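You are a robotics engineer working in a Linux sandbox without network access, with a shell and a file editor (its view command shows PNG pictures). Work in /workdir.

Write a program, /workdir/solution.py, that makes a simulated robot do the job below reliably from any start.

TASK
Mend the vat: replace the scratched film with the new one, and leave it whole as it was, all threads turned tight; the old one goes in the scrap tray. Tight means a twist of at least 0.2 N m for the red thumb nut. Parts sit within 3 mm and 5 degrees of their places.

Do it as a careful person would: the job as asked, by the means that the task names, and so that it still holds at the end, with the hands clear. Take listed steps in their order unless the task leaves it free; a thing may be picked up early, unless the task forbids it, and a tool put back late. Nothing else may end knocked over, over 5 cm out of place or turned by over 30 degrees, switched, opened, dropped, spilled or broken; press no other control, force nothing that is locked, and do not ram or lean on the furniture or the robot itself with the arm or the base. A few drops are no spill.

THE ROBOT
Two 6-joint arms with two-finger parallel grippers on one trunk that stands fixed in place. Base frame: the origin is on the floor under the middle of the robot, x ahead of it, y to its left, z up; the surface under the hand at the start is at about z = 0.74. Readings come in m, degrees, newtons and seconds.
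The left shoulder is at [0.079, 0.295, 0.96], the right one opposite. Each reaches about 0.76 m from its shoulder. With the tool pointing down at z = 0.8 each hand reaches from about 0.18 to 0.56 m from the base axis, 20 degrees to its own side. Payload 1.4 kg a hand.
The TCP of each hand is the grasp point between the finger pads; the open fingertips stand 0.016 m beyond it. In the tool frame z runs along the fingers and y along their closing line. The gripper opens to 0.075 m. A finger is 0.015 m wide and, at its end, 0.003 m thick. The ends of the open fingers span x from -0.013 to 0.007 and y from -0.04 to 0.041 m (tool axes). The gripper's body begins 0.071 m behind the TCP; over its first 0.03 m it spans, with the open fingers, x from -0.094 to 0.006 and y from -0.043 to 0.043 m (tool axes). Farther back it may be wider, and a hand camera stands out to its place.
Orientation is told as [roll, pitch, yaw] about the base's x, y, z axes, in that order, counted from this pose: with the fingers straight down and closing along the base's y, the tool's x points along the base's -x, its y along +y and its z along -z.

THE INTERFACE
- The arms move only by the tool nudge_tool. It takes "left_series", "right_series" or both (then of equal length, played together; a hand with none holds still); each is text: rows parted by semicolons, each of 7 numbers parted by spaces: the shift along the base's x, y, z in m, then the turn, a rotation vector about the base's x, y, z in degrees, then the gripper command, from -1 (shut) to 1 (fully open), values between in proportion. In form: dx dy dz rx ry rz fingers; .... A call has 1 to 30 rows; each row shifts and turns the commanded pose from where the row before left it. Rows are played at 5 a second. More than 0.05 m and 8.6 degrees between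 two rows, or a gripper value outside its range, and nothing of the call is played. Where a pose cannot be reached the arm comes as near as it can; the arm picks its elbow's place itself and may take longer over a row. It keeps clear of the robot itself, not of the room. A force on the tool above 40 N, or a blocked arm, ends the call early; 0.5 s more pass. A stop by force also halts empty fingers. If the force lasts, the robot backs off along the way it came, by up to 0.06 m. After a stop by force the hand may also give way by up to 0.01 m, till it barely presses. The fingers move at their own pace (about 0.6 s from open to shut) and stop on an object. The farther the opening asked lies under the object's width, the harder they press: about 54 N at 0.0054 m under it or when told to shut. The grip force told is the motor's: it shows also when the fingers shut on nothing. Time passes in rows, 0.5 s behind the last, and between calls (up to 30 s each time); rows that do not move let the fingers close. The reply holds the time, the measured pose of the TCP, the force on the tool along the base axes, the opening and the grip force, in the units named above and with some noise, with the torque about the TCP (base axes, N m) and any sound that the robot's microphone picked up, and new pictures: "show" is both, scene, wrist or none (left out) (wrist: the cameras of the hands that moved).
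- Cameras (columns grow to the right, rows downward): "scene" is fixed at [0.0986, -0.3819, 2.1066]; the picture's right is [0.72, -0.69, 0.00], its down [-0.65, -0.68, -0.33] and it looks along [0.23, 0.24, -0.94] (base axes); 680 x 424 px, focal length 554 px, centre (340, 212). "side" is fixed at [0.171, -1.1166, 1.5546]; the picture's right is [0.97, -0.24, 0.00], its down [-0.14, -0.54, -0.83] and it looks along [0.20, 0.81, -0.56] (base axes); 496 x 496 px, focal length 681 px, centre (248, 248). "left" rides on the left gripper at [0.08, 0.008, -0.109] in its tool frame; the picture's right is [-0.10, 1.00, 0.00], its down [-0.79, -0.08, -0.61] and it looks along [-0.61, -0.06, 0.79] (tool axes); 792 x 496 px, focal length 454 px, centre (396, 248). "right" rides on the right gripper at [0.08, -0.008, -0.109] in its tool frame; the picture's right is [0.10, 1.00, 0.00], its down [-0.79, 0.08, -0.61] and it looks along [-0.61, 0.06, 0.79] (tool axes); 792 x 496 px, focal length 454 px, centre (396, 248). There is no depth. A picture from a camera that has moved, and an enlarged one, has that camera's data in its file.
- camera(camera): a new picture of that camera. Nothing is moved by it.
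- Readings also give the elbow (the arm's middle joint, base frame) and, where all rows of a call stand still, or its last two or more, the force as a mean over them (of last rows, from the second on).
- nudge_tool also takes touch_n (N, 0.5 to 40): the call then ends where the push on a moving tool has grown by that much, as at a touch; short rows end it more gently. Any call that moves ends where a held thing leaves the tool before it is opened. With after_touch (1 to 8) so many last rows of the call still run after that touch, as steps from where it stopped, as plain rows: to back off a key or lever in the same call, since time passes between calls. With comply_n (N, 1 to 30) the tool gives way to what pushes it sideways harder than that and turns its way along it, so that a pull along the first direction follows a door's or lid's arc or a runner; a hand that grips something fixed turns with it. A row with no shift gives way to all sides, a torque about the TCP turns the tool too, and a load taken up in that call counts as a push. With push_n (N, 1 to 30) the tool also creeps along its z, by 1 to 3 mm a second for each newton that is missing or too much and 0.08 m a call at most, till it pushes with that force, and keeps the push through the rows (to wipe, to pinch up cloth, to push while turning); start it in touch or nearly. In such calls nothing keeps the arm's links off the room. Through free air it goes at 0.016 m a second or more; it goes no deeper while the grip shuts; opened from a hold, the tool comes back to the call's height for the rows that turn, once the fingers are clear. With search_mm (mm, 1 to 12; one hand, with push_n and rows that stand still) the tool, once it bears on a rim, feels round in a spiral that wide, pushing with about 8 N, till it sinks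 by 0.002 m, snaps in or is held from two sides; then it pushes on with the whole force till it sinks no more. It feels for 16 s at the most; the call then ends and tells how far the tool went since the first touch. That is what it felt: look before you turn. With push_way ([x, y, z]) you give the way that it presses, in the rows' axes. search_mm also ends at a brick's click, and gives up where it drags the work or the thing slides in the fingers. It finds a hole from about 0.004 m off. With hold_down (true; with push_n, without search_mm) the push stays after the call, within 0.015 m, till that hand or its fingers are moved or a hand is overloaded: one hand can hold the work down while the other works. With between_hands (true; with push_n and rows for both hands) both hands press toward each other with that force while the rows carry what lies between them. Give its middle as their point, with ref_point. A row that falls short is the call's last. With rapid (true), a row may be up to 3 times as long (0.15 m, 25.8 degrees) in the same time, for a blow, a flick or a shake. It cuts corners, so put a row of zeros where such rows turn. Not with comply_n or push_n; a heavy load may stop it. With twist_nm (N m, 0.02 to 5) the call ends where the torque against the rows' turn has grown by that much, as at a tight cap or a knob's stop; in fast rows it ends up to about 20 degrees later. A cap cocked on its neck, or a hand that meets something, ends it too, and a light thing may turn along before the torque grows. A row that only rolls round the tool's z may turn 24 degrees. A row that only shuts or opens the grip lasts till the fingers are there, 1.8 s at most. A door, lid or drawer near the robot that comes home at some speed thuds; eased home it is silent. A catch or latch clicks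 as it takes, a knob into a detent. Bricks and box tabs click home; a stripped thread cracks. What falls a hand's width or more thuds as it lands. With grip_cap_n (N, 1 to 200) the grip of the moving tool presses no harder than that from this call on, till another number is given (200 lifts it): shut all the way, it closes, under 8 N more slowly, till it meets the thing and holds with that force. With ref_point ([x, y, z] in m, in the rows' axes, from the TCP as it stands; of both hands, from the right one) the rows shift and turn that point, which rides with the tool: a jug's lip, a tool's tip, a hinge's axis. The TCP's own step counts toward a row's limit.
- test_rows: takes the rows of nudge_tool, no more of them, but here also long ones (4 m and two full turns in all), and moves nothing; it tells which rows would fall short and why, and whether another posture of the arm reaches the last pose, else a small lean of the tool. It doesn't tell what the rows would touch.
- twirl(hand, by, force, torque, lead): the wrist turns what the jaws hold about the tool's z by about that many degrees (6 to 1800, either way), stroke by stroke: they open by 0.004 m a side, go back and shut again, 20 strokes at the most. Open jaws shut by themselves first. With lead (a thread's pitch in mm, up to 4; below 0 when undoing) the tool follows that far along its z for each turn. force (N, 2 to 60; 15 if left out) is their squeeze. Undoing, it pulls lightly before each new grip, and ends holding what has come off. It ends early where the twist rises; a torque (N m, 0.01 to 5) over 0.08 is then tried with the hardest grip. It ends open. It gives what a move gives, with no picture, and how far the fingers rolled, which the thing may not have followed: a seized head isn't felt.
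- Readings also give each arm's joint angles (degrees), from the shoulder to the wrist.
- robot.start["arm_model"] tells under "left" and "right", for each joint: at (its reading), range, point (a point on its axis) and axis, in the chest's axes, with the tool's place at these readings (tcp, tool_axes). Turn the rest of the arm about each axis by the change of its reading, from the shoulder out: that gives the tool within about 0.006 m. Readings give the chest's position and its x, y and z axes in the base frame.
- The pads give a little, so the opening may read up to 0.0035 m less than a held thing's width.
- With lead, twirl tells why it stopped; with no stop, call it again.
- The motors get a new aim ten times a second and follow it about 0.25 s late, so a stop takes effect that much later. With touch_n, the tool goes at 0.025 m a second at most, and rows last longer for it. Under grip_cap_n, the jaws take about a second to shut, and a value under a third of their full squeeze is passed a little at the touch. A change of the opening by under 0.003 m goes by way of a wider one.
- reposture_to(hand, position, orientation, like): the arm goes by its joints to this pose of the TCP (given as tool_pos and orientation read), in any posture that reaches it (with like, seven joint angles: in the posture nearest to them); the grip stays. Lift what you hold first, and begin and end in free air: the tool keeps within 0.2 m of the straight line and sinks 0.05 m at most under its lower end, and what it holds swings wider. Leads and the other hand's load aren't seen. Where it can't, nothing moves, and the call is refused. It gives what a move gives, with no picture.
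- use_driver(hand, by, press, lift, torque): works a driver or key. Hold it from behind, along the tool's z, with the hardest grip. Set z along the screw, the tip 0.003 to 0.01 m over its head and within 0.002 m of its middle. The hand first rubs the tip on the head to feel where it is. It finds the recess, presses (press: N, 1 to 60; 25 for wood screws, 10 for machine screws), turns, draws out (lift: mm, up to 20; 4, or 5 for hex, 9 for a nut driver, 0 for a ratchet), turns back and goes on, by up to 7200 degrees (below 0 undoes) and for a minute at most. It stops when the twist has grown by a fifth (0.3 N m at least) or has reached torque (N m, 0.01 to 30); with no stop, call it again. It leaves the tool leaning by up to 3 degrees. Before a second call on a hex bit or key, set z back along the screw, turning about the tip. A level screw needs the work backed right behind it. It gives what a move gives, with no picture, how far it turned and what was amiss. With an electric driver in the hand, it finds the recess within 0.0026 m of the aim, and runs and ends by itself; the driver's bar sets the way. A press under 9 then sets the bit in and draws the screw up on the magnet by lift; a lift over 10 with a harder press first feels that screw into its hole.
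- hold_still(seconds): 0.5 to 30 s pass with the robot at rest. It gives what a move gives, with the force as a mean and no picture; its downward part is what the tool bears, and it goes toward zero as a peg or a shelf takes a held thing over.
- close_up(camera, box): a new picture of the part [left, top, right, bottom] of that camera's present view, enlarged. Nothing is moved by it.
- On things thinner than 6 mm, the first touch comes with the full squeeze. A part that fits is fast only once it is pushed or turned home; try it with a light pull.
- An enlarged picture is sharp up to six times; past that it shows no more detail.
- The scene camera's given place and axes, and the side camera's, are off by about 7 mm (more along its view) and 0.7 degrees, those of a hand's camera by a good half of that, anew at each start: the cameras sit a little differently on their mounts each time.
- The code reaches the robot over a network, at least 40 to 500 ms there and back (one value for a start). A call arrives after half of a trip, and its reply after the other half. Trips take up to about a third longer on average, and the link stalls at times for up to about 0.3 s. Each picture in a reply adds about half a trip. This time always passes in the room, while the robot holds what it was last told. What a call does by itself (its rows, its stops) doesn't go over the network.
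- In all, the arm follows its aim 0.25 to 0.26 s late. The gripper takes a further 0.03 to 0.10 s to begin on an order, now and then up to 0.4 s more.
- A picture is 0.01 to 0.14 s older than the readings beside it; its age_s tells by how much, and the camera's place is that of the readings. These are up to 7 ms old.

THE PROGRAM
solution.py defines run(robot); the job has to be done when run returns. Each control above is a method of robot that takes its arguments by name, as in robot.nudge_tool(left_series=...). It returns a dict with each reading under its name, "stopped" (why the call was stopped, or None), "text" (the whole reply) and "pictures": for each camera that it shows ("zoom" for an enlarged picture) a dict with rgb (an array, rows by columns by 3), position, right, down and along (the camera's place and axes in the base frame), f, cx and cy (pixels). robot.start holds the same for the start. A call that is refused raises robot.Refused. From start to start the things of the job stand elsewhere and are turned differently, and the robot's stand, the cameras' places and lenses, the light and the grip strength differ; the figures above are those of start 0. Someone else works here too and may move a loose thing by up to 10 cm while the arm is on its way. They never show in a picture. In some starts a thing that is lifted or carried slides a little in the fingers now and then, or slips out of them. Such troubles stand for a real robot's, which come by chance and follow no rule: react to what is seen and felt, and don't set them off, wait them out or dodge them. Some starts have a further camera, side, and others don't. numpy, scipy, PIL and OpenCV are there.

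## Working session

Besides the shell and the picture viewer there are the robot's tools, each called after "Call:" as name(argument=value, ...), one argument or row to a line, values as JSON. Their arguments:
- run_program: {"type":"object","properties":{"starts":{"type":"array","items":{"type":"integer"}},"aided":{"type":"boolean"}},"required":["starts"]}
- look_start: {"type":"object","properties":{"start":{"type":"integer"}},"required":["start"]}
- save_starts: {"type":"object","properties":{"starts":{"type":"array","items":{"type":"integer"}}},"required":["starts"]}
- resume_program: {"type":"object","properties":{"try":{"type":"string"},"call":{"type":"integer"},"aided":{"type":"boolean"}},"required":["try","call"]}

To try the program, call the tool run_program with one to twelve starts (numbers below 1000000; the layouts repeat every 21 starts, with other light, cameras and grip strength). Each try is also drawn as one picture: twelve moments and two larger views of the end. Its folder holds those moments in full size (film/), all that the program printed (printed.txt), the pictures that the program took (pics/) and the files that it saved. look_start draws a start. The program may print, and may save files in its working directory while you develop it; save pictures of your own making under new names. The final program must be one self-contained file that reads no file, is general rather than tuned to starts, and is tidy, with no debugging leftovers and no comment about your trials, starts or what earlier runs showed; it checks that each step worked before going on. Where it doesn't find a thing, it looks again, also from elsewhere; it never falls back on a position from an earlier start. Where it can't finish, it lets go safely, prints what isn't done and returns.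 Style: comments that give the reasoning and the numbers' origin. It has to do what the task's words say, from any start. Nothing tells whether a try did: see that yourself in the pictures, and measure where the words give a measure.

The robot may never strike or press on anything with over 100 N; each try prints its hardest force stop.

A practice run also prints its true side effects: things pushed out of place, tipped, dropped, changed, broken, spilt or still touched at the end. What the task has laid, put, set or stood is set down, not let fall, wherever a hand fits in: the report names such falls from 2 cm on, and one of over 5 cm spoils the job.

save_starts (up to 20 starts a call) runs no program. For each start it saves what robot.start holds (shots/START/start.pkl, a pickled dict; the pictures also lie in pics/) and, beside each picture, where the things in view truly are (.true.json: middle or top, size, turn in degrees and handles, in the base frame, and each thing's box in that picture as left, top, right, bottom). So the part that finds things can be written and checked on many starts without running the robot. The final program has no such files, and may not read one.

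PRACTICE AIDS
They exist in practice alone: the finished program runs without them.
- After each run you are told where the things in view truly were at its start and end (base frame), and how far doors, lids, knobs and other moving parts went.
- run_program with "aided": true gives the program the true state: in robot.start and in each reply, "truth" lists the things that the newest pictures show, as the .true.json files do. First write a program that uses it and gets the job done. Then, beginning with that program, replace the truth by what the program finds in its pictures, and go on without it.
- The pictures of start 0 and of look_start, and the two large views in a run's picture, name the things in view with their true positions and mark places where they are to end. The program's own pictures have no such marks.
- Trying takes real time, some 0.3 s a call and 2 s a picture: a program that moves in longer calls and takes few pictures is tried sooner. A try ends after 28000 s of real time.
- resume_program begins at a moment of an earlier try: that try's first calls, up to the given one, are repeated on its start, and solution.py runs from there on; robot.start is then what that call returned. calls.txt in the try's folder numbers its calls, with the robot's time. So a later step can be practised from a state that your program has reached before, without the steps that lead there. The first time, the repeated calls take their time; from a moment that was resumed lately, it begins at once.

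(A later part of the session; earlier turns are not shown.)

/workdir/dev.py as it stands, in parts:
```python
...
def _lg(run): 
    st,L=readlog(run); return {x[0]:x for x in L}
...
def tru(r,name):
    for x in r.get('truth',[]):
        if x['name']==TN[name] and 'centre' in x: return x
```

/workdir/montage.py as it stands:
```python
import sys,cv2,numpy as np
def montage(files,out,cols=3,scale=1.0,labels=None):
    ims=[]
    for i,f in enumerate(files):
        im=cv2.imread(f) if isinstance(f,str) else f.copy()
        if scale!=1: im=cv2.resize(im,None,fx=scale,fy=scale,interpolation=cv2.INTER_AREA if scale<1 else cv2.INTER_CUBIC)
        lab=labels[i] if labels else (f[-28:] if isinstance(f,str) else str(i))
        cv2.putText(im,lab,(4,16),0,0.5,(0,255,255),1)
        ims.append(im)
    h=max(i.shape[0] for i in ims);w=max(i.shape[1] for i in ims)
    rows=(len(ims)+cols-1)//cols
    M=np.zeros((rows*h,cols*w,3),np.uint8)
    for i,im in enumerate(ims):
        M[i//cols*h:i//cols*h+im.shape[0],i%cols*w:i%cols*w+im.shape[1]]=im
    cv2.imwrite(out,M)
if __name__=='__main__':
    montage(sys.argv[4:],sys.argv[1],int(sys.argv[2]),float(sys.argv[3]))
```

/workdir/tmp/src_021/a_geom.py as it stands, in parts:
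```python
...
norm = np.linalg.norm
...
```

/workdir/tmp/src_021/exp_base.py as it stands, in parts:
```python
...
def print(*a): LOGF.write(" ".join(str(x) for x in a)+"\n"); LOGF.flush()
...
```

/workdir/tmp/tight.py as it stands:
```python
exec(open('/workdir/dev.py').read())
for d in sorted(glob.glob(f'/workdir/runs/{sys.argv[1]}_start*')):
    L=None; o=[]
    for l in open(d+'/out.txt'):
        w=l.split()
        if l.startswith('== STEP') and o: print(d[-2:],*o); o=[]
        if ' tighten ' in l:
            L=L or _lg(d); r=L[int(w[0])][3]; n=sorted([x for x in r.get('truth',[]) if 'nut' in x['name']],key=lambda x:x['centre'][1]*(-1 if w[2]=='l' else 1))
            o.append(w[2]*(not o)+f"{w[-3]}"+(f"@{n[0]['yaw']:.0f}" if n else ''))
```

Call:
run_program(
  starts=[47,48,52,59,63,66,67,70,72,74,75,79],
  aided=true,
)

```text
start 47: the program ran to its end; ended at 716 s after 345 calls; force stops 0; side effects: none; picture: runs/022_start47/film.png
truly, at the start (base frame, m): vat bottom frame middle [0.537, 0.239, 0.774], turned -67.0 degrees; new film middle [0.254, 0.313, 0.745], turned -41.0 degrees; sealing ring middle [0.537, 0.239, 0.765], turned -67.0 degrees; vat wall middle [0.537, 0.239, 0.784], turned -67.0 degrees; red thumb nut middle [0.498, 0.333, 0.805], turned -67.0 degrees; red thumb nut middle [0.576, 0.145, 0.805], turned -67.0 degrees; scratched film middle [0.537, 0.239, 0.755], turned -67.0 degrees; scrap tray top [0.67, -0.113, 0.744], turned -23.0 degrees
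truly, at the end (base frame, m): vat bottom frame middle [0.452, 0.09, 0.774], turned -90.0 degrees; new film middle [0.254, 0.313, 0.745], turned -41.0 degrees; sealing ring middle [0.6, 0.152, 0.745], turned -90.0 degrees; vat wall middle [0.494, 0.362, 0.754], turned -60.0 degrees; red thumb nut middle [0.331, 0.153, 0.747], turned 134.0 degrees; red thumb nut middle [0.452, -0.073, 0.747], turned -104.0 degrees; scratched film middle [0.453, 0.09, 0.755], turned -90.0 degrees; scrap tray top [0.67, -0.113, 0.744], turned -23.0 degrees; square keep middle [0.177, 0.643, 0.777], turned -39.0 degrees; timbered storey middle [0.113, 0.58, 0.763], turned -53.0 degrees; keep roof middle [0.05, 0.516, 0.765], turned -41.0 degrees; plain wall middle [0.05, 0.693, 0.766], turned -43.0 degrees; plain wall middle [0.0, 0.643, 0.766], turned -49.0 degrees; plain wall middle [-0.049, 0.594, 0.766], turned -42.0 degrees
Could not put the old film in the tray this time: no grip takes the old film to its place.
Could not put the old film in the tray this time: no grip takes the old film to its place.
Could not put the old film in the tray this time: no grip takes the old film to its place.
Could not put the old film in the tray this time: no grip takes the old film to its place.
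Could not put the old film in the tray this time: no grip takes the old film to its place.
Could not put the old film in the tray this time: no grip takes the old film to its place.
CRASH

start 48: the program ran to its end; ended at 1489 s after 804 calls; force stops 0; side effects: none; picture: runs/022_start48/film.png
truly, at the start (base frame, m): vat bottom frame middle [0.368, 0.101, 0.78], turned -111.0 degrees; new film middle [0.345, 0.266, 0.745], turned -103.0 degrees; sealing ring middle [0.368, 0.101, 0.771], turned -111.0 degrees; vat wall middle [0.369, 0.1, 0.79], turned -111.0 degrees; red thumb nut middle [0.406, 0.194, 0.816], turned -111.0 degrees; red thumb nut middle [0.332, 0.004, 0.807], turned -111.0 degrees; scratched film middle [0.367, 0.102, 0.761], turned -111.0 degrees; scrap tray top [0.43, -0.218, 0.744], turned 89.0 degrees; scrap tray middle [0.43, -0.218, 0.752], turned 89.0 degrees; keep roof middle [0.35, 0.53, 0.765], turned -86.0 degrees; yellow flag middle [0.265, 0.528, 0.765], turned -90.0 degrees; timbered storey middle [0.44, 0.53, 0.763], turned -98.0 degrees; square keep middle [0.53, 0.53, 0.777], turned -84.0 degrees
truly, at the end (base frame, m): vat bottom frame middle [0.372, 0.102, 0.774], turned -111.0 degrees; new film middle [0.371, 0.103, 0.755], turned -111.0 degrees; sealing ring middle [0.371, 0.102, 0.765], turned -111.0 degrees; vat wall middle [0.372, 0.103, 0.784], turned -111.0 degrees; red thumb nut middle [0.408, 0.197, 0.805], turned -137.0 degrees; red thumb nut middle [0.335, 0.007, 0.805], turned 79.0 degrees; scratched film middle [0.432, -0.218, 0.749], turned -91.0 degrees; scrap tray top [0.43, -0.218, 0.744], turned 89.0 degrees; yellow flag middle [0.265, 0.528, 0.765], turned -90.0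 degrees; keep roof middle [0.35, 0.53, 0.765], turned -86.0 degrees; gate wall middle [0.265, 0.655, 0.766], turned -92.0 degrees; plain wall middle [0.335, 0.655, 0.766], turned -87.0 degrees; timbered storey middle [0.44, 0.53, 0.763], turned -98.0 degrees; plain wall middle [0.405, 0.655, 0.766], turned -94.0 degrees; square keep middle [0.53, 0.53, 0.777], turned -84.0 degrees; plain wall middle [0.475, 0.655, 0.766], turned -88.0 degrees
The vat is mended.

start 52: the program ran to its end; ended at 1555 s after 854 calls; force stops 0; side effects: none; picture: runs/022_start52/film.png
truly, at the start (base frame, m): vat bottom frame middle [0.511, 0.112, 0.774], turned -41.0 degrees; new film middle [0.264, 0.236, 0.745], turned -43.0 degrees; sealing ring middle [0.511, 0.112, 0.765], turned -41.0 degrees; vat wall middle [0.511, 0.112, 0.784], turned -41.0 degrees; red thumb nut middle [0.434, 0.179, 0.805], turned -41.0 degrees; red thumb nut middle [0.587, 0.045, 0.805], turned -41.0 degrees; scratched film middle [0.511, 0.112, 0.755], turned -41.0 degrees; scrap tray top [0.723, -0.136, 0.744], turned -58.0 degrees; vat leaflet middle [0.588, 0.376, 0.873], turned -32.0 degrees
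truly, at the end (base frame, m): vat bottom frame middle [0.496, 0.128, 0.774], turned -41.0 degrees; new film middle [0.496, 0.128, 0.755], turned -41.0 degrees; sealing ring middle [0.496, 0.128, 0.765], turned -41.0 degrees; vat wall middle [0.496, 0.128, 0.784], turned -41.0 degrees; red thumb nut middle [0.419, 0.195, 0.805], turned 51.0 degrees; red thumb nut middle [0.573, 0.061, 0.805], turned 89.0 degrees; scratched film middle [0.725, -0.138, 0.749], turned -59.0 degrees; scrap tray top [0.723, -0.136, 0.744], turned -58.0 degrees; square keep middle [0.141, 0.608, 0.777], turned -39.0 degrees; timbered storey middle [0.078, 0.544, 0.763], turned -53.0 degrees; plain wall middle [0.014, 0.658, 0.766], turned -43.0 degrees; plain wall middle [-0.035, 0.608, 0.766], turned -49.0 degrees; vat leaflet middle [0.588, 0.376, 0.873], turned -32.0 degrees; gate wall middle [-0.134, 0.509, 0.766], turned -47.0 degrees
The vat is mended.

start 59: the program ran to its end; ended at 1609 s after 826 calls; force stops 0; side effects: none; picture: runs/022_start59/film.png
truly, at the start (base frame, m): vat bottom frame middle [0.52, 0.015, 0.774], turned -104.0 degrees; new film middle [0.396, 0.405, 0.745], turned -99.0 degrees; sealing ring middle [0.52, 0.015, 0.765], turned -104.0 degrees; vat wall middle [0.52, 0.015, 0.784], turned -104.0 degrees; red thumb nut middle [0.545, 0.114, 0.805], turned -104.0 degrees; red thumb nut middle [0.496, -0.084, 0.805], turned -104.0 degrees; scratched film middle [0.52, 0.015, 0.755], turned -104.0 degrees; scrap tray top [0.307, -0.125, 0.744], turned -92.0 degrees; scrap tray middle [0.307, -0.125, 0.752], turned -92.0 degrees
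truly, at the end (base frame, m): vat bottom frame middle [0.52, 0.014, 0.774], turned -104.0 degrees; new film middle [0.52, 0.014, 0.755], turned -104.0 degrees; sealing ring middle [0.52, 0.014, 0.765], turned -104.0 degrees; vat wall middle [0.52, 0.014, 0.784], turned -104.0 degrees; red thumb nut middle [0.545, 0.113, 0.805], turned -83.0 degrees; red thumb nut middle [0.495, -0.085, 0.805], turned 87.0 degrees; scratched film middle [0.309, -0.123, 0.749], turned -92.0 degrees; scrap tray top [0.307, -0.125, 0.744], turned -92.0 degrees; timbered storey middle [0.44, 0.73, 0.763], turned -98.0 degrees; square keep middle [0.53, 0.73, 0.777], turned -84.0 degrees; scrap tray middle [0.307, -0.125, 0.752], turned -92.0 degrees; plain wall middle [0.405, 0.855, 0.766], turned -94.0 degrees
The vat is mended.

start 63: the program ran to its end; ended at 1498 s after 845 calls; force stops 0; side effects: none; picture: runs/022_start63/film.png
truly, at the start (base frame, m): vat bottom frame middle [0.57, 0.139, 0.774], turned -75.0 degrees; new film middle [0.364, 0.254, 0.745], turned -73.0 degrees; sealing ring middle [0.57, 0.139, 0.765], turned -75.0 degrees; vat wall middle [0.57, 0.139, 0.784], turned -75.0 degrees; red thumb nut middle [0.544, 0.238, 0.805], turned -75.0 degrees; red thumb nut middle [0.597, 0.041, 0.805], turned -75.0 degrees; scratched film middle [0.57, 0.139, 0.755], turned -75.0 degrees; scrap tray top [0.365, -0.321, 0.744], turned -98.0 degrees; yellow flag middle [0.315, 0.578, 0.765], turned -90.0 degrees; keep roof middle [0.4, 0.58, 0.765], turned -86.0 degrees; gate wall middle [0.315, 0.705, 0.766], turned -92.0 degrees; plain wall middle [0.385, 0.705, 0.766], turned -87.0 degrees; timbered storey middle [0.49, 0.58, 0.763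], turned -98.0 degrees; plain wall middle [0.455, 0.705, 0.766], turned -94.0 degrees; scrap tray middle [0.365, -0.321, 0.752], turned -98.0 degrees; square keep middle [0.58, 0.58, 0.777], turned -84.0 degrees
truly, at the end (base frame, m): vat bottom frame middle [0.557, 0.14, 0.774], turned -75.0 degrees; new film middle [0.557, 0.14, 0.755], turned -74.0 degrees; sealing ring middle [0.557, 0.141, 0.765], turned -74.0 degrees; vat wall middle [0.557, 0.139, 0.784], turned -75.0 degrees; red thumb nut middle [0.53, 0.238, 0.805], turned -50.0 degrees; red thumb nut middle [0.584, 0.042, 0.805], turned 93.0 degrees; scratched film middle [0.369, -0.324, 0.749], turned -98.0 degrees; scrap tray top [0.365, -0.321, 0.744], turned -98.0 degrees; yellow flag middle [0.315, 0.578, 0.765], turned -90.0 degrees; keep roof middle [0.4, 0.58, 0.765], turned -86.0 degrees; gate wall middle [0.315, 0.705, 0.766], turned -92.0 degrees; scrap tray middle [0.365, -0.321, 0.752], turned -98.0 degrees; timbered storey middle [0.49, 0.58, 0.763], turned -98.0 degrees; plain wall middle [0.385, 0.705, 0.766], turned -87.0 degrees; plain wall middle [0.455, 0.705, 0.766], turned -94.0 degrees; square keep middle [0.58, 0.58, 0.777], turned -84.0 degrees
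The vat is mended.

start 66: the program ran to its end; ended at 1675 s after 868 calls; force stops 0; side effects: none; picture: runs/022_start66/film.png
truly, at the start (base frame, m): vat bottom frame middle [0.531, 0.106, 0.774], turned -74.0 degrees; new film middle [0.341, 0.244, 0.745], turned -86.0 degrees; sealing ring middle [0.531, 0.106, 0.765], turned -74.0 degrees; vat wall middle [0.531, 0.106, 0.784], turned -74.0 degrees; red thumb nut middle [0.502, 0.204, 0.805], turned -74.0 degrees; red thumb nut middle [0.559, 0.008, 0.805], turned -74.0 degrees; scratched film middle [0.531, 0.106, 0.755], turned -74.0 degrees; scrap tray top [0.453, -0.243, 0.744], turned 53.0 degrees; scrap tray middle [0.453, -0.243, 0.752], turned 53.0 degrees
truly, at the end (base frame, m): vat bottom frame middle [0.532, 0.106, 0.774], turned -74.0 degrees; new film middle [0.533, 0.105, 0.755], turned -74.0 degrees; sealing ring middle [0.532, 0.106, 0.765], turned -74.0 degrees; vat wall middle [0.532, 0.107, 0.784], turned -74.0 degrees; red thumb nut middle [0.505, 0.204, 0.805], turned -37.0 degrees; red thumb nut middle [0.56, 0.008, 0.805], turned -165.0 degrees; scratched film middle [0.454, -0.245, 0.749], turned -128.0 degrees; scrap tray top [0.453, -0.243, 0.744], turned 53.0 degrees; yellow flag middle [0.315, 0.578, 0.765], turned -90.0 degrees; keep roof middle [0.4, 0.58, 0.765], turned -86.0 degrees; gate wall middle [0.315, 0.705, 0.766], turned -92.0 degrees; plain wall middle [0.385, 0.705, 0.766], turned -87.0 degrees; timbered storey middle [0.49, 0.58, 0.763], turned -98.0 degrees; plain wall middle [0.455, 0.705, 0.766], turned -94.0 degrees; scrap tray middle [0.453, -0.243, 0.752], turned 53.0 degrees; square keep middle [0.58, 0.58, 0.777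], turned -84.0 degrees
The vat is mended.

start 67: the program ran to its end; ended at 1604 s after 785 calls; force stops 0; side effects: none; picture: runs/022_start67/film.png
truly, at the start (base frame, m): vat bottom frame middle [0.5, 0.156, 0.774], turned -100.0 degrees; new film middle [0.445, 0.37, 0.745], turned -89.0 degrees; sealing ring middle [0.5, 0.156, 0.765], turned -100.0 degrees; vat wall middle [0.5, 0.156, 0.784], turned -100.0 degrees; red thumb nut middle [0.519, 0.256, 0.805], turned -101.0 degrees; red thumb nut middle [0.482, 0.056, 0.805], turned -100.0 degrees; scratched film middle [0.5, 0.156, 0.755], turned -100.0 degrees; scrap tray top [0.435, -0.262, 0.744], turned -103.0 degrees; scrap tray middle [0.435, -0.262, 0.752], turned -103.0 degrees
truly, at the end (base frame, m): vat bottom frame middle [0.503, 0.156, 0.774], turned -100.0 degrees; new film middle [0.502, 0.157, 0.755], turned -100.0 degrees; sealing ring middle [0.502, 0.156, 0.765], turned -100.0 degrees; vat wall middle [0.503, 0.157, 0.784], turned -100.0 degrees; red thumb nut middle [0.521, 0.257, 0.805], turned -65.0 degrees; red thumb nut middle [0.484, 0.056, 0.805], turned 91.0 degrees; scratched film middle [0.437, -0.263, 0.749], turned -103.0 degrees; scrap tray top [0.435, -0.262, 0.744], turned -103.0 degrees; yellow flag middle [0.365, 0.628, 0.765], turned -90.0 degrees; keep roof middle [0.45, 0.63, 0.765], turned -86.0 degrees; gate wall middle [0.365, 0.755, 0.766], turned -92.0 degrees; scrap tray middle [0.435, -0.262, 0.752], turned -103.0 degrees; timbered storey middle [0.54, 0.63, 0.763], turned -98.0 degrees; plain wall middle [0.505, 0.755, 0.766], turned -94.0 degrees; orange tray middle [-0.05, -0.71, 0.755], turned -180.0 degrees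; square keep middle [0.63, 0.63, 0.777], turned -84.0 degrees
The vat is mended.

start 70: the program ran to its end; ended at 621 s after 294 calls; force stops 0; side effects: none; picture: runs/022_start70/film.png
truly, at the start (base frame, m): vat bottom frame middle [0.565, 0.173, 0.774], turned -87.0 degrees; new film middle [0.459, 0.381, 0.745], turned -80.0 degrees; sealing ring middle [0.565, 0.173, 0.765], turned -87.0 degrees; vat wall middle [0.565, 0.173, 0.784], turned -87.0 degrees; red thumb nut middle [0.56, 0.275, 0.805], turned -87.0 degrees; red thumb nut middle [0.57, 0.071, 0.805], turned -87.0 degrees; scratched film middle [0.565, 0.173, 0.755], turned -87.0 degrees; scrap tray top [0.486, -0.252, 0.744], turned -97.0 degrees; scrap tray middle [0.486, -0.252, 0.752], turned -97.0 degrees
truly, at the end (base frame, m): vat bottom frame middle [0.421, 0.06, 0.774], turned -100.0 degrees; new film middle [0.459, 0.381, 0.745], turned -80.0 degrees; sealing ring middle [0.317, 0.346, 0.745], turned -85.0 degrees; vat wall middle [0.585, 0.119, 0.754], turned -101.0 degrees; red thumb nut middle [0.378, 0.223, 0.747], turned -159.0 degrees; red thumb nut middle [0.347, -0.102, 0.747], turned -169.0 degrees; scratched film middle [0.421, 0.06, 0.755], turned -100.0 degrees; scrap tray top [0.486, -0.252, 0.744], turned -97.0 degrees; yellow flag middle [0.315, 0.678, 0.765], turned -90.0 degrees; keep roof middle [0.4, 0.68, 0.765], turned -86.0 degrees; timbered storey middle [0.49, 0.68, 0.763], turned -98.0 degrees; gate wall middle [0.315, 0.805, 0.766], turned -92.0 degrees; scrap tray middle [0.486, -0.252, 0.752], turned -97.0 degrees; plain wall middle [0.385, 0.805, 0.766], turned -87.0 degrees; plain wall middle [0.455, 0.805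, 0.766], turned -94.0 degrees
Could not put the old film in the tray this time: left hand out of reach, approached as far as the arm can.
Could not put the old film in the tray this time: left hand out of reach, approached as far as the arm can.
Could not put the old film in the tray this time: left hand out of reach, approached as far as the arm can.
Could not put the old film in the tray this time: left hand out of reach, approached as far as the arm can.
Could not put the old film in the tray this time: left hand out of reach, approached as far as the arm can.
Could not put the old film in the tray this time: left hand out of reach, approached as far as the arm can.
CRASH

start 72: the program ran to its end; ended at 1474 s after 792 calls; force stops 0; side effects: none; picture: runs/022_start72/film.png
truly, at the start (base frame, m): vat bottom frame middle [0.418, 0.117, 0.774], turned -110.0 degrees; new film middle [0.337, 0.336, 0.745], turned -79.0 degrees; sealing ring middle [0.418, 0.117, 0.765], turned -110.0 degrees; vat wall middle [0.418, 0.117, 0.784], turned -110.0 degrees; red thumb nut middle [0.454, 0.212, 0.805], turned -110.0 degrees; red thumb nut middle [0.382, 0.021, 0.805], turned -110.0 degrees; scratched film middle [0.418, 0.117, 0.755], turned -110.0 degrees; scrap tray top [0.391, -0.204, 0.744], turned -107.0 degrees; scrap tray middle [0.391, -0.204, 0.752], turned -107.0 degrees; vat leaflet middle [0.676, 0.118, 0.873], turned -90.0 degrees; keep roof middle [0.35, 0.63, 0.765], turned -86.0 degrees
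truly, at the end (base frame, m): vat bottom frame middle [0.416, 0.116, 0.774], turned -111.0 degrees; new film middle [0.416, 0.115, 0.755], turned -112.0 degrees; sealing ring middle [0.416, 0.116, 0.765], turned -112.0 degrees; vat wall middle [0.416, 0.116, 0.784], turned -111.0 degrees; red thumb nut middle [0.453, 0.211, 0.805], turned -79.0 degrees; red thumb nut middle [0.379, 0.021, 0.805], turned 76.0 degrees; scratched film middle [0.391, -0.205, 0.749], turned -107.0 degrees; scrap tray top [0.391, -0.204, 0.744], turned -107.0 degrees; yellow flag middle [0.265, 0.628, 0.765], turned -90.0 degrees; keep roof middle [0.35, 0.63, 0.765], turned -86.0 degrees; timbered storey middle [0.44, 0.63, 0.763], turned -98.0 degrees; gate wall middle [0.265, 0.755, 0.766], turned -92.0 degrees; plain wall middle [0.335, 0.755, 0.766], turned -87.0 degrees; plain wall middle [0.405, 0.755, 0.766], turned -94.0 degrees; square keep middle [0.53, 0.63, 0.777], turned -84.0 degrees; scrap tray middle [0.391, -0.204, 0.752], turned -107.0 degrees
The vat is mended.

start 74: the program ran to its end; ended at 1628 s after 960 calls; force stops 0; side effects: none; picture: runs/022_start74/film.png
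truly, at the start (base frame, m): vat bottom frame middle [0.473, 0.178, 0.774], turned -104.0 degrees; new film middle [0.313, 0.349, 0.745], turned -80.0 degrees; sealing ring middle [0.473, 0.178, 0.765], turned -104.0 degrees; vat wall middle [0.473, 0.178, 0.784], turned -104.0 degrees; red thumb nut middle [0.497, 0.277, 0.805], turned -104.0 degrees; red thumb nut middle [0.448, 0.079, 0.805], turned -104.0 degrees; scratched film middle [0.473, 0.178, 0.755], turned -104.0 degrees; scrap tray top [0.339, -0.27, 0.744], turned -88.0 degrees; scrap tray middle [0.339, -0.27, 0.752], turned -88.0 degrees
truly, at the end (base frame, m): vat bottom frame middle [0.474, 0.176, 0.774], turned -104.0 degrees; new film middle [0.474, 0.177, 0.755], turned -104.0 degrees; sealing ring middle [0.474, 0.176, 0.765], turned -104.0 degrees; vat wall middle [0.474, 0.176, 0.784], turned -104.0 degrees; red thumb nut middle [0.499, 0.275, 0.805], turned -81.0 degrees; red thumb nut middle [0.449, 0.077, 0.805], turned 88.0 degrees; scratched film middle [0.342, -0.271, 0.749], turned -88.0 degrees; scrap tray top [0.339, -0.27, 0.744], turned -88.0 degrees; keep roof middle [0.35, 0.63, 0.765], turned -86.0 degrees; timbered storey middle [0.44, 0.63, 0.763], turned -98.0 degrees; scrap tray middle [0.339, -0.27, 0.752], turned -88.0 degrees; square keep middle [0.53, 0.63, 0.777], turned -84.0 degrees; plain wall middle [0.405, 0.755, 0.766], turned -94.0 degrees; plain wall middle [0.475, 0.755, 0.766], turned -88.0 degrees
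Could not put on the wall this time: the wall is not where it should be.
The vat is mended.

start 75: the program ran to its end; ended at 1444 s after 823 calls; force stops 0; side effects: none; picture: runs/022_start75/film.png
truly, at the start (base frame, m): vat bottom frame middle [0.4, 0.135, 0.774], turned -129.0 degrees; new film middle [0.358, 0.355, 0.745], turned -94.0 degrees; sealing ring middle [0.4, 0.135, 0.765], turned -129.0 degrees; vat wall middle [0.4, 0.135, 0.784], turned -129.0 degrees; red thumb nut middle [0.464, 0.215, 0.805], turned -129.0 degrees; red thumb nut middle [0.336, 0.056, 0.805], turned -129.0 degrees; scratched film middle [0.4, 0.135, 0.755], turned -129.0 degrees; scrap tray top [0.366, -0.203, 0.744], turned -63.0 degrees; scrap tray middle [0.366, -0.203, 0.752], turned -63.0 degrees; vat leaflet middle [0.725, 0.153, 0.873], turned -93.0 degrees
truly, at the end (base frame, m): vat bottom frame middle [0.402, 0.133, 0.774], turned -129.0 degrees; new film middle [0.402, 0.133, 0.755], turned -129.0 degrees; sealing ring middle [0.403, 0.133, 0.765], turned -129.0 degrees; vat wall middle [0.403, 0.134, 0.784], turned -129.0 degrees; red thumb nut middle [0.467, 0.212, 0.805], turned -102.0 degrees; red thumb nut middle [0.338, 0.054, 0.805], turned 63.0 degrees; scratched film middle [0.366, -0.202, 0.749], turned -64.0 degrees; scrap tray top [0.366, -0.203, 0.744], turned -63.0 degrees; yellow flag middle [0.265, 0.728, 0.765], turned -90.0 degrees; keep roof middle [0.35, 0.73, 0.765], turned -86.0 degrees; timbered storey middle [0.44, 0.73, 0.763], turned -98.0 degrees; scrap tray middle [0.366, -0.203, 0.752], turned -63.0 degrees; square keep middle [0.53, 0.73, 0.777], turned -84.0 degrees; gate wall middle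 [0.265, 0.855, 0.766], turned -92.0 degrees; plain wall middle [0.335, 0.855, 0.766], turned -87.0 degrees; plain wall middle [0.405, 0.855, 0.766], turned -94.0 degrees
Could not start the left nut this time: the left nut is not where it should be.
The vat is mended.

start 79: the program ran to its end; ended at 1642 s after 840 calls; force stops 0; side effects: none; picture: runs/022_start79/film.png
truly, at the start (base frame, m): vat bottom frame middle [0.48, 0.094, 0.774], turned -116.0 degrees; new film middle [0.416, 0.382, 0.745], turned -90.0 degrees; sealing ring middle [0.48, 0.094, 0.765], turned -116.0 degrees; vat wall middle [0.48, 0.094, 0.784], turned -116.0 degrees; red thumb nut middle [0.524, 0.186, 0.805], turned -116.0 degrees; red thumb nut middle [0.435, 0.002, 0.805], turned -116.0 degrees; scratched film middle [0.48, 0.094, 0.755], turned -116.0 degrees; scrap tray top [0.343, -0.211, 0.744], turned -88.0 degrees; scrap tray middle [0.343, -0.211, 0.752], turned -88.0 degrees
truly, at the end (base frame, m): vat bottom frame middle [0.481, 0.091, 0.774], turned -117.0 degrees; new film middle [0.48, 0.092, 0.755], turned -117.0 degrees; sealing ring middle [0.48, 0.092, 0.765], turned -117.0 degrees; vat wall middle [0.481, 0.092, 0.784], turned -116.0 degrees; red thumb nut middle [0.526, 0.182, 0.805], turned -91.0 degrees; red thumb nut middle [0.435, 0.0, 0.805], turned 70.0 degrees; scratched film middle [0.346, -0.213, 0.749], turned -88.0 degrees; scrap tray top [0.343, -0.211, 0.744], turned -88.0 degrees; keep roof middle [0.4, 0.68, 0.765], turned -86.0 degrees; timbered storey middle [0.49, 0.68, 0.763], turned -98.0 degrees; scrap tray middle [0.343, -0.211, 0.752], turned -88.0 degrees; square keep middle [0.58, 0.68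, 0.777], turned -84.0 degrees
The vat is mended.
```

```bash
cd /workdir; cp -r src tmp/src_022; for s in 48 63 66; do grep PROBE runs/022_start$s/out.txt | sed 's/PROBE //; s/0\././g' | cut -c1-260; echo; done | head -60
```

```text
left before ('-26', [.769, .798])
left gripped ('-26', [.769, .798]) .03
left 1 -.04@-26 -.03@-25 -.03@-24 -.01@-23 -.05@-22 -.01@-21 -.06@-20 .01@-19 [.769, .798]
left 3 -.03@-16 -.01@-13 -.06@-10 -.05@-7 -.04@-4 -.06@-1 -.09@2 -.06@5 .02@8 -.04@11 -.06@14 -.06@17 [.769, .798]
left -3 .05@15 .07@12 .07@9 .02@6 .02@4 .06@1 .07@-2 .04@-5 .05@-8 .07@-11 .06@-14 .10@-17 [.769, .798]
left -1.5 .07@-19 .11@-20 .07@-22 .05@-23 .10@-25 .08@-26 .35@-26 .50@-26 .59@-26 [.77, .798]
left 1 .38@-26 .29@-26 .15@-26 .08@-26 .02@-26 -.01@-25 -.09@-24 -.05@-23 -.09@-22 .03@-21 [.769, .798]
left -1.5 .08@-21 .03@-23 .02@-24 .11@-25 .33@-26 .42@-26 .46@-26 .42@-26 .33@-26 .42@-26 .53@-26 [.769, .798]
right before ('-169', [.769, .798])
right gripped ('-169', [.769, .798]) .02
right 1 -.01@-169 -.05@-168 -.10@-167 -.07@-166 -.07@-165 .10@-164 -.09@-163 -.09@-163 [.769, .798]
right 3 -.09@-160 -.19@-157 -.10@-154 -.08@-151 -.12@-148 -.10@-145 -.03@-142 -.07@-139 -.03@-136 -.09@-134 -.06@-131 -.04@-127 [.77, .798]
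right -3 .08@-128 .12@-131 .16@-134 .10@-137 .13@-139 .16@-143 .23@-146 .14@-149 .13@-152 .14@-155 .16@-158 .13@-161 [.769, .798]
right -1.5 .16@-162 .14@-164 .13@-165 .15@-167 .15@-168 .12@-170 .41@-170 .58@-170 [.769, .798]
right 1 .45@-170 .38@-170 .17@-170 .04@-170 -.05@-169 -.05@-169 -.08@-169 -.08@-168 -.09@-166 .00@-166 [.769, .798]
right -1.5 .04@-166 .11@-166 .09@-167 .13@-169 .27@-170 .49@-170 .76@-170 [.769, .798]

left before ('25', [.77, .798])
left gripped ('25', [.77, .798]) .07
left 1 .01@25 -.02@26 .01@27 -.03@28 .02@29 .01@30 -.05@31 -.04@32 [.77, .798]
left 3 -.06@35 -.08@38 .03@41 -.13@44 -.08@47 -.08@50 -.01@53 .00@56 .00@59 -.08@62 -.02@65 .04@68 [.77, .798]
left -3 .04@66 .00@63 .03@60 .04@57 .05@54 .03@51 .05@48 .00@45 .06@42 .09@39 .03@36 .14@33 [.77, .798]
left -1.5 .03@32 .07@30 .08@29 .06@27 .05@26 .31@25 .40@25 .58@25 [.77, .798]
left 1 .50@25 .30@25 .22@25 .04@25 .00@25 -.04@26 -.03@27 -.01@28 .02@29 -.03@30 [.77, .798]
left -1.5 .04@29 .07@28 .04@26 .07@25 .25@25 .47@25 .65@25 [.77, .798]
right before ('-178', [.77, .798])
right gripped ('-178', [.77, .798]) -.05
right 1 -.04@-178 -.10@-177 -.10@-176 -.02@-175 -.07@-174 -.15@-173 -.11@-172 -.15@-171 [.77, .798]
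right 3 -.08@-168 -.12@-165 -.08@-163 -.08@-160 -.09@-157 -.11@-154 -.04@-150 -.03@-147 -.15@-144 -.09@-141 -.16@-139 -.10@-136 [.77, .798]
right -3 .22@-136 .18@-139 .10@-142 .16@-144 .17@-147 .15@-150 .15@-153 .10@-156 .11@-159 .16@-162 .16@-165 .17@-168 [.77, .798]
right -1.5 .16@-169 .17@-171 .15@-172 .11@-174 .16@-175 .21@-176 .12@-178 .13@-179 .16@179 .14@178 .11@176 .16@175 .18@173 .17@172 .20@170 .14@169 .31@168 .34@168 .40@168 .36@168 .39@168 .34@168 .42@168 .49@168 .49@168 [.77, .798]
right 1 .31@168 .20@168 .02@168 -.04@168 -.05@168 -.08@169 -.08@170 -.20@171 -.07@172 -.06@173 [.77, .798]
right -1.5 .10@173 .16@172 .19@171 .17@170 .16@168 .42@168 .61@168 [.77, .798]

left before ('37', [.77, .798])
left gripped ('37', [.77, .798]) .02
left 1 -.08@38 -.01@39 -.03@39 -.03@41 -.03@42 -.08@42 -.01@44 -.04@44 [.769, .798]
left 3 -.05@48 -.05@51 -.04@54 -.03@57 -.05@60 -.06@63 -.06@66 -.02@69 -.04@72 -.06@75 -.01@78 -.03@81 [.769, .798]
left -3 .06@79 .08@76 .03@73 .08@70 .00@67 .03@64 .02@61 .05@58 .06@55 .06@52 .05@49 .07@46 [.77, .798]
left -1.5 .06@45 .03@43 .09@42 .09@41 .06@39 .12@38 .15@37 .35@37 .35@37 .51@37 [.769, .798]
left 1 .27@37 .12@37 .05@37 -.05@37 -.08@38 -.08@39 -.05@40 -.07@41 -.04@42 -.03@43 [.769, .798]
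left -1.5 .03@43 .05@42 -.02@40 .06@38 .08@37 .20@37 .44@37 .53@37 [.769, .798]
right before ('-91', [.77, .798])
right gripped ('-91', [.769, .798]) -.01
right 1 -.06@-90 -.10@-90 .01@-89 -.07@-88 -.11@-87 -.09@-86 -.10@-85 -.04@-84 [.77, .798]
right 3 -.19@-81 -.08@-78 -.08@-75 -.10@-72 -.09@-69 -.10@-66 -.09@-63 -.11@-60 -.10@-57 -.11@-54 -.09@-51 -.11@-48 [.77, .798]
right -3 .24@-49 .10@-51 .10@-54 .16@-57 .16@-60 .12@-63 .13@-66 .14@-69 .21@-72 .17@-75 .17@-78 .19@-81 [.77, .798]
right -1.5 .18@-82 .20@-84 .14@-85 .17@-87 .19@-88 .19@-90 .19@-91 .44@-91 .52@-91 [.769, .798]
right 1 .35@-91 .23@-91 .18@-91 .03@-91 -.05@-91 -.07@-90 -.01@-89 -.05@-88 -.10@-87 -.09@-86 [.77, .798]
right -1.5 .06@-86 .15@-87 .21@-88 .17@-89 .23@-91 .37@-91 .59@-91 [.769, .798]
```

```bash
cd /workdir && python3 tmp/tight.py 022 | sed 's/0\././g' | cut -c1-200 | head -22; cat > tmp/turns.py <<'E'
exec(open('/workdir/dev.py').read())
for d in sorted(glob.glob(f'/workdir/runs/{sys.argv[1]}_start*')):
    L=_lg(d); lines=open(d+'/out.txt').read().split('\n')
    steps={int(l.split()[2]):int(l.split('call')[1].split()[0]) for l in lines if l.startswith('== STEP')}
    if 18 not in steps: continue
    out=[]
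    for side,k,s0 in (('l',-1,13),('r',1,14)):
        tot=0; prev=None; zs=[]
        for n in range(steps[s0],steps[18]+1):
            r=L[n][3]; b=tru(r,'wall')
            if not b: continue
            a=np.radians(b['yaw']); p=np.array(b['centre'][:2])+k*.102*np.array([np.cos(a),np.sin(a)])
            N=[x for x in r['truth'] if 'nut' in x['name'] and norm(np.array(x['centre'][:2])-p)<.004 and x['centre'][2]<.8165]
            if not N: continue
            y=N[0]['yaw']-b['yaw']
            if prev is not None:
                dd=(y-prev+300)%360-300; tot+=dd
                if abs(dd)>20: zs.append('%.2f:%d'%(-tot/360,round(N[0]['centre'][2]*1000)-800))
            else: zs.append('0:%d'%(round(N[0]['centre'][2]*1000)-800))
            prev=y
        print(d[-2:],side,'%.3f'%(-tot/360),*zs)
E
python3 tmp/turns.py 022 | head -24
```

```text
48 r.14@91 .31@88 .5@88 .7@88
48 l.04@-127 .28@-129 .41@-129 .46@-129 .63@-129
52 r.08@67 .0@63 .02@59 .07@55 .07@51 .15@48 .08@43 .13@40 .36@39 .46@39 .48@39 .57@38
52 l.07@2 .43@1 .58@1
59 r.05@135 .15@131 .14@127 .12@123 .13@120 .1@115 .13@111 .12@107 .13@103 .13@99 .13@95 .16@92 .52@90
59 l.03@-69 .08@-73 .09@-77 .09@-81 .62@-81
63 r.09@147 .11@144 .11@140 .1@136 .22@132 .09@128 .12@124 .19@120 .15@116 .17@112 .12@108 .14@105 .11@100 .14@96 .15@93 .12@98 .14@95 .18@91 .07@87 .11@83 .12@79 .42@77 .57@77
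63 l.05@-62 .16@-66 .47@-66 .43@-66 .32@-66 .38@-66 .26@-66 .4@-66 .47@-66
66 r-.01@-87 .05@-91 -.01@-95 .0@-99 -.02@-103 .01@-107 .02@-111 .0@-115 -.01@-119 .05@-123 .01@-127 .03@-131 .03@-135 .01@-139 .05@-143 .09@-144 .14@-148 .12@-152 .18@-156 .14@-160 .12@-164 .15@-168 
66 l.03@-56 .1@-60 .07@-64 .65@-64
67 r.12@140 .13@136 .12@131 .12@128 .12@124 .11@120 .13@116 .11@112 .07@108 .12@104 .12@100 .14@96 .1@92 .48@91 .54@91
67 l.06@-58 .13@-62 .28@-65 .49@-65 .78@-65
72 r.16@127 .1@123 .14@119 .15@115 .22@111 .16@107 .1@103 .09@99 .11@95 .11@91 .14@87 .14@83 .11@79 .34@76 .49@76 .16@86 .13@83 .22@78 .45@76 .58@76
72 l.21@-79 .65@-79
74 r.06@134 .12@130 .09@126 .14@123 .1@119 .13@115 .11@111 .15@107 .14@103 .16@99 .12@95 .28@92 .34@92 .45@92 .5@92 .07@101 .22@97 .12@94 .45@92 .47@92 .41@92 .47@92 .48@91
74 l.02@-77 .28@-78 .25@-78 .43@-78 .46@-78 .55@-78
75 r.12@141 .11@137 .15@133 .12@129 .12@125 .09@121 .15@117 .15@113 .13@110 .16@106 .17@102 .54@101
75 l.06@-63 .51@-64
79 r.09@127 .12@123 .11@119 .08@115 .12@111 .08@107 .13@103 .11@99 .11@95 .13@91 .14@87 .5@86 .7@86
79 l.08@-124 .03@-128 .06@-132 .02@-136 .05@-140 .03@-144 -.03@-148 .07@-152 .03@-156 .06@-159 .03@-164 -.02@-168 .0@-172 .06@-176 .02@-180 .05@-72 .15@-75 .37@-75 .39@-75 .37@-75 .5@-75 .56@-75
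48 l 6.008 0:12 0.55:11 1.11:10 1.66:10 2.22:9 2.77:9 3.33:8 3.88:8 4.43:7 4.99:6 5.54:6 5.99:5
48 r 6.567 0:11 0.55:11 1.11:10 1.66:10 2.22:9 2.77:9 3.33:8 3.88:8 4.44:7 4.99:6 5.54:6 6.09:5 6.55:5
52 l 6.008 0:16 0.56:11 1.11:10 1.66:10 2.22:9 2.77:9 3.33:8 3.88:8 4.43:7 4.99:6 5.53:6 6.00:5
52 r 6.569 0:16 0.56:11 1.11:10 1.66:10 2.22:9 2.77:9 3.33:8 3.88:8 4.43:7 4.99:6 5.54:6 6.09:5 6.48:5
59 l 6.006 0:11 0.50:11 1.00:10 1.50:10 2.00:9 2.49:9 2.99:8 3.50:8 3.99:7 4.49:7 4.99:6 5.49:6 5.98:5
59 r 6.561 0:11 0.55:11 1.11:10 1.66:10 2.22:9 2.78:9 3.33:8 3.89:8 4.44:7 4.99:6 5.55:6 6.10:5 6.43:5
63 l 6.028 0:15 0.56:11 1.11:10 1.67:10 2.22:9 2.77:9 3.33:8 3.88:8 4.44:7 4.99:6 4.90:7 5.40:6 5.95:5 6.01:5
63 r 6.581 0:15 0.55:11 1.10:10 1.66:10 2.21:9 2.77:9 3.32:8 3.88:8 4.43:7 4.99:6 5.54:6 6.09:5 6.42:5
66 l 7.003 0:16 0.55:15 1.00:11 1.55:11 2.11:10 2.66:10 3.22:9 3.77:9 4.33:8 4.88:8 5.43:7 5.99:6 6.54:6 6.97:5
66 r 6.569 0:16 0.33:11 0.83:11 1.33:10 1.83:10 2.33:9 2.83:9 3.33:8 3.83:8 4.33:7 4.82:7 5.27:6 5.93:5 6.40:5
67 l 6.008 0:11 0.55:11 1.11:10 1.66:10 2.22:9 2.77:9 3.33:8 3.88:8 4.44:7 4.99:6 5.54:6 5.98:5
67 r 6.569 0:16 0.55:11 1.11:10 1.66:10 2.21:9 2.77:9 3.32:8 3.88:8 4.43:7 4.98:6 5.54:6 6.09:5 6.43:5
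72 l 6.006 0:11 0.56:11 1.11:10 1.66:10 2.22:9 2.77:9 3.33:8 3.88:8 4.43:7 4.99:6 5.54:6 6.00:5
72 r 6.569 0:11 0.55:11 1.11:10 1.66:10 2.21:9 2.77:9 3.32:8 3.88:8 4.43:7 4.99:6 5.54:6 6.09:5 6.42:5
74 l 6.033 0:15 0.55:11 1.11:10 1.66:10 2.21:9 2.77:9 3.33:8 3.88:8 4.43:7 4.99:6 5.53:6 6.02:5
74 r 6.569 0:11 0.56:11 1.11:10 1.67:10 2.22:9 2.77:9 3.33:8 3.88:8 4.43:7 4.99:6 5.54:6 6.09:5 6.45:5
75 l 6.006 0:11 0.56:11 1.11:10 1.66:10 2.22:9 2.77:9 3.33:8 3.88:8 4.43:7 4.98:6 5.53:6 5.99:5
75 r 6.561 0:15 0.56:11 1.11:10 1.66:10 2.22:9 2.77:9 3.33:8 3.88:7 4.44:7 4.99:6 5.54:6 6.10:5 6.44:5
79 l 6.022 0:15 0.55:11 1.11:10 1.66:10 2.21:9 2.77:9 3.32:8 3.88:8 4.43:7 4.98:6 5.15:6 5.86:6 6.00:5
79 r 6.569 0:16 0.55:11 1.11:10 1.66:10 2.21:9 2.77:9 3.33:8 3.88:8 4.43:7 4.99:6 5.53:6 6.09:5 6.46:5
```

```bash
cd /workdir && python3 tmp/turns.py 021 | cut -c1-60 | head -16; grep -h STEP runs/020_start26/out.txt | cut -c1-70 | tail -9; grep -B1 -h "pull" runs/022_start{48,63,66,59}/out.txt | grep -v "^--" | cut -d' ' -f1-6 | head -50 | paste - - - - 
```

```text
43 l 6.003 0:11 0.55:11 1.10:10 1.66:10 2.21:9 2.77:9 3.32:8
43 r 6.592 0:15 0.56:11 1.11:10 1.66:10 2.22:9 2.78:9 3.33:8
44 l 6.003 0:12 0.56:11 1.11:10 1.67:10 2.22:9 2.77:9 3.33:8
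44 r 6.575 0:11 0.56:11 1.11:10 1.66:10 2.22:9 2.77:9 3.33:8
50 l 6.039 0:16 0.56:11 1.11:10 1.66:10 2.22:9 2.77:9 3.33:8
50 r 6.592 0:15 0.55:11 1.11:10 1.66:10 2.21:9 2.77:9 3.32:8
55 l 6.003 0:12 0.55:11 1.11:10 1.66:10 2.22:9 2.77:9 3.33:8
55 r 6.567 0:16 0.56:11 1.11:10 1.67:10 2.22:9 2.77:9 3.33:8
56 l 6.006 0:11 0.56:11 1.11:10 1.67:10 2.22:9 2.78:9 3.33:8
56 r 6.564 0:15 0.56:11 1.11:10 1.66:10 2.22:9 2.77:9 3.33:8
61 l 6.058 0:15 0.56:11 1.11:10 1.66:10 2.22:9 2.77:9 3.33:8
61 r 6.600 0:16 0.55:11 1.11:10 1.66:10 2.21:9 2.77:9 3.32:8
62 l 6.006 0:11 0.55:11 1.11:10 1.66:10 2.21:9 2.77:9 3.32:8
62 r 6.594 0:11 0.34:11 0.67:11 1.00:10 1.33:10 1.66:10 2.00
== STEP 5 take off the right nut call 160 t 329.4 real 675
== STEP 6 take off the wall call 240 t 514.9 real 1101
== STEP 7 take off the sealing ring call 258 t 554.2 real 1142
== STEP 8 put the old film in the tray call 281 t 604.5 real 1193
== STEP 9 put on the new film call 331 t 700.9 real 1299
== STEP 10 put on the sealing ring call 355 t 750.8 real 1344
== STEP 11 put on the wall call 384 t 809.6 real 1387
== STEP 12 screw the left nut tight call 411 t 864.1 real 1429
== STEP 13 screw the right nut tight call 513 t 1099.3 real 1944
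141 297.5 l undone 5.56 miss	142 299.5 l pull 1.2 miss	146 308.9 l undone 6.11 miss	147 310.9 l pull 12.7 miss
212 443.4 r undone 5.56 miss	213 445.4 r pull 2.1 miss	217 454.9 r undone 6.11 miss	218 457.1 r pull 9.5 miss
439 859.3 l moved left nut	440 861.3 l pull 0.6 miss	467 914.3 r moved right nut	468 916.3 r pull 1.5 miss
136 266.0 l undone 5.56 miss	137 267.9 l pull 1.6 miss	141 276.9 l undone 6.11 miss	142 278.8 l pull 10.7 miss
204 407.7 r undone 5.56 miss	205 409.6 r pull 3.3 miss	209 419.1 r undone 6.11 miss	210 421.1 r pull 10.6 miss
444 828.7 l moved left nut	445 830.7 l pull 1.3 miss	469 881.2 r moved right nut	470 883.2 r pull 0.4 miss
142 309.0 l undone 5.56 miss	143 311.1 l pull 1.3 miss	147 320.6 l undone 6.11 miss	148 322.7 l pull 11.0 miss
239 521.1 r undone 5.67 miss	240 523.2 r pull 1.1 miss	245 533.4 r undone 6.00 miss	246 535.3 r pull 1.6 miss
250 544.9 r undone 6.33 miss	251 547.2 r pull 9.3 miss	447 920.5 l moved left nut	448 922.8 l pull 9.3 miss
459 948.1 l moved left nut	460 950.2 l pull 0.5 miss	495 1012.9 r moved right nut	496 1015.0 r pull 0.7 miss
162 322.4 l undone 5.56 miss	163 324.8 l pull 0.3 miss	167 334.8 l undone 6.11 miss	168 337.2 l pull 12.9 miss
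231 479.6 r undone 5.56 miss	232 481.8 r pull 1.7 miss	236 491.9 r undone 6.11 miss	237 494.1 r pull 10.6 miss
440 898.1 l moved left nut	441 900.2 l pull 1.4 miss		
```

```bash
cd /workdir && sed -e "s/if 18 not in steps: continue/if 13 not in steps: continue/; s/(('l',-1,13),('r',1,14))/(('l',-1,12),('r',1,13))/; s/steps\[18\]+1/steps.get(14,max(L))+1/" tmp/turns.py > tmp/turns20.py; python3 tmp/turns20.py 020 | awk '{print $1,$2,$3,$4,$5,$6,$(NF-2),$(NF-1),$NF}' | head -24; python3 tmp/tight.py 020 | sed 's/0\././g' | cut -c1-200 | head -12; ls runs | grep -E "^01[3-6]"
```

```text
26 l 6.586 0:15 0.56:11 1.11:10 5.54:6 6.09:5 6.37:5
26 r 0.000    26 r 0.000
27 l 6.561 0:11 0.56:11 1.11:10 6.11:5 6.29:5 6.50:5
27 r 1.556 0:13 0.56:13 1.00:12 0.56:13 1.00:12 1.56:12
28 l 6.900 0:15 0.56:11 1.11:11 6.09:6 6.51:5 6.77:5
28 r 0.000    28 r 0.000
29 l 6.569 0:11 0.56:11 1.11:10 5.54:6 6.09:5 6.54:5
29 r 4.572 0:15 0.56:16 1.00:16 3.57:15 4.02:15 4.57:14
32 l 6.631 0:15 0.56:11 1.11:10 6.09:5 6.38:5 6.59:5
32 r 6.817 0:16 0.38:14 0.83:15 5.82:16 6.38:16 6.82:15
33 l 6.617 0:15 0.56:11 1.11:10 6.10:5 6.38:5 6.59:5
33 r 1.994 0:16 0.56:15 1.00:15 1.00:15 1.55:16 2.00:16
35 l 6.564 0:11 0.55:11 1.11:10 6.09:5 6.26:5 6.48:5
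35 r 8.444 0:16 0.55:14 1.00:15 6.96:6 7.52:6 8.06:5
36 l 7.667 0:15 0.56:15 1.00:16 7.09:5 7.42:5 7.64:5
36 r 0.000    36 r 0.000
39 l 6.564 0:11 0.56:11 1.11:10 5.55:6 6.10:5 6.27:5
39 r 3.011 0:16 0.56:13 1.00:16 2.01:15 2.57:16 3.01:15
26 l.02@6 .05@2 .0@-2 .01@-6 .07@-10 .07@-14 .11@-18 .05@-22 .03@-26 .06@-30 .05@-34 .06@-38 .08@-42 .07@-46 .07@-64 .01@-68 .35@-69 .64@-70
27 l.05@25 .02@20 .06@17 .07@13 .09@9 .05@5 .07@1 .08@-3 .08@-7 .06@-11 .05@-15 .06@-19 .03@-24 .03@-27 .06@-53 .07@-57 .07@-61 .1@-65 .09@-69 .24@-72 .71@-72
28 l.05@-61 .03@-65 .05@-69 .04@-73 .07@-77 .06@-81 .0@-85 .09@-88 .06@-93 .11@-97 .06@-100 .09@-105 .04@-109 .1@-113 .06@-154 .11@-157 .09@-162 .07@-166 .03@-169 .07@-173 .07@-177 .07@179 .08@175 .09
29 l.04@-65 .05@-68 .43@-70
32 l.03@-10 .04@-14 .05@-18 .06@-22 .04@-26 .06@-30 .06@-33 .08@-38 .06@-42 .06@-46 .05@-49 .08@-53 .09@-57 .04@-61 .06@-86 .01@-90 .06@-94 .18@-98 .54@-98
33 l.05@-1 .06@-5 .04@-9 .07@-13 .02@-17 .05@-21 .07@-25 .1@-29 .04@-33 .09@-37 .08@-41 .13@-45 .14@-49 .07@-53 .06@-78 -.01@-82 .19@-86 .5@-86
35 l.02@51 .08@47 .04@43 .05@39 -.03@35 .08@31 .08@27 .09@23 .02@19 .05@15 .07@11 .09@7 .04@3 .08@0 .07@-31 .07@-35 .03@-39 .07@-43 .08@-47 .03@-51 .07@-55 .36@-57 .54@-57
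35 r.09@119 .1@116 .1@112 .06@108 .11@104 .1@100 .11@96 .08@92 .13@88 .1@84 .12@80 .13@76 .08@72 .13@68 .11@63 .09@59 .07@55 .17@51 .1@47 .11@43 .11@39 .11@35 .19@31 .13@27 .16@23 .16@19 .12@15 .13@11
36 l.06@22 .03@18 -.01@14 .09@10 .08@7 .05@2 .03@-2 .03@-6 .08@-10 .03@-13 .04@-17 .03@-21 .09@-25 .08@-29 .06@-53 .05@-57 .08@-61 .58@-62
39 l.03@35 .01@31 .05@27 .02@23 .1@19 .13@15 .01@11 .09@7 .03@3 .08@-1 .07@-5 .06@-9 .09@-13 .06@-17 .07@-33 .05@-37 .06@-41 .1@-45 .16@-49 .09@-53 .05@-57 .07@-61 .05@-65 .04@-69 .62@-70
013_start9
014_start9
015_start12
015_start14
015_start15
015_start19
015_start2
015_start9
016_start12
016_start14
016_start15
016_start19
016_start9
```

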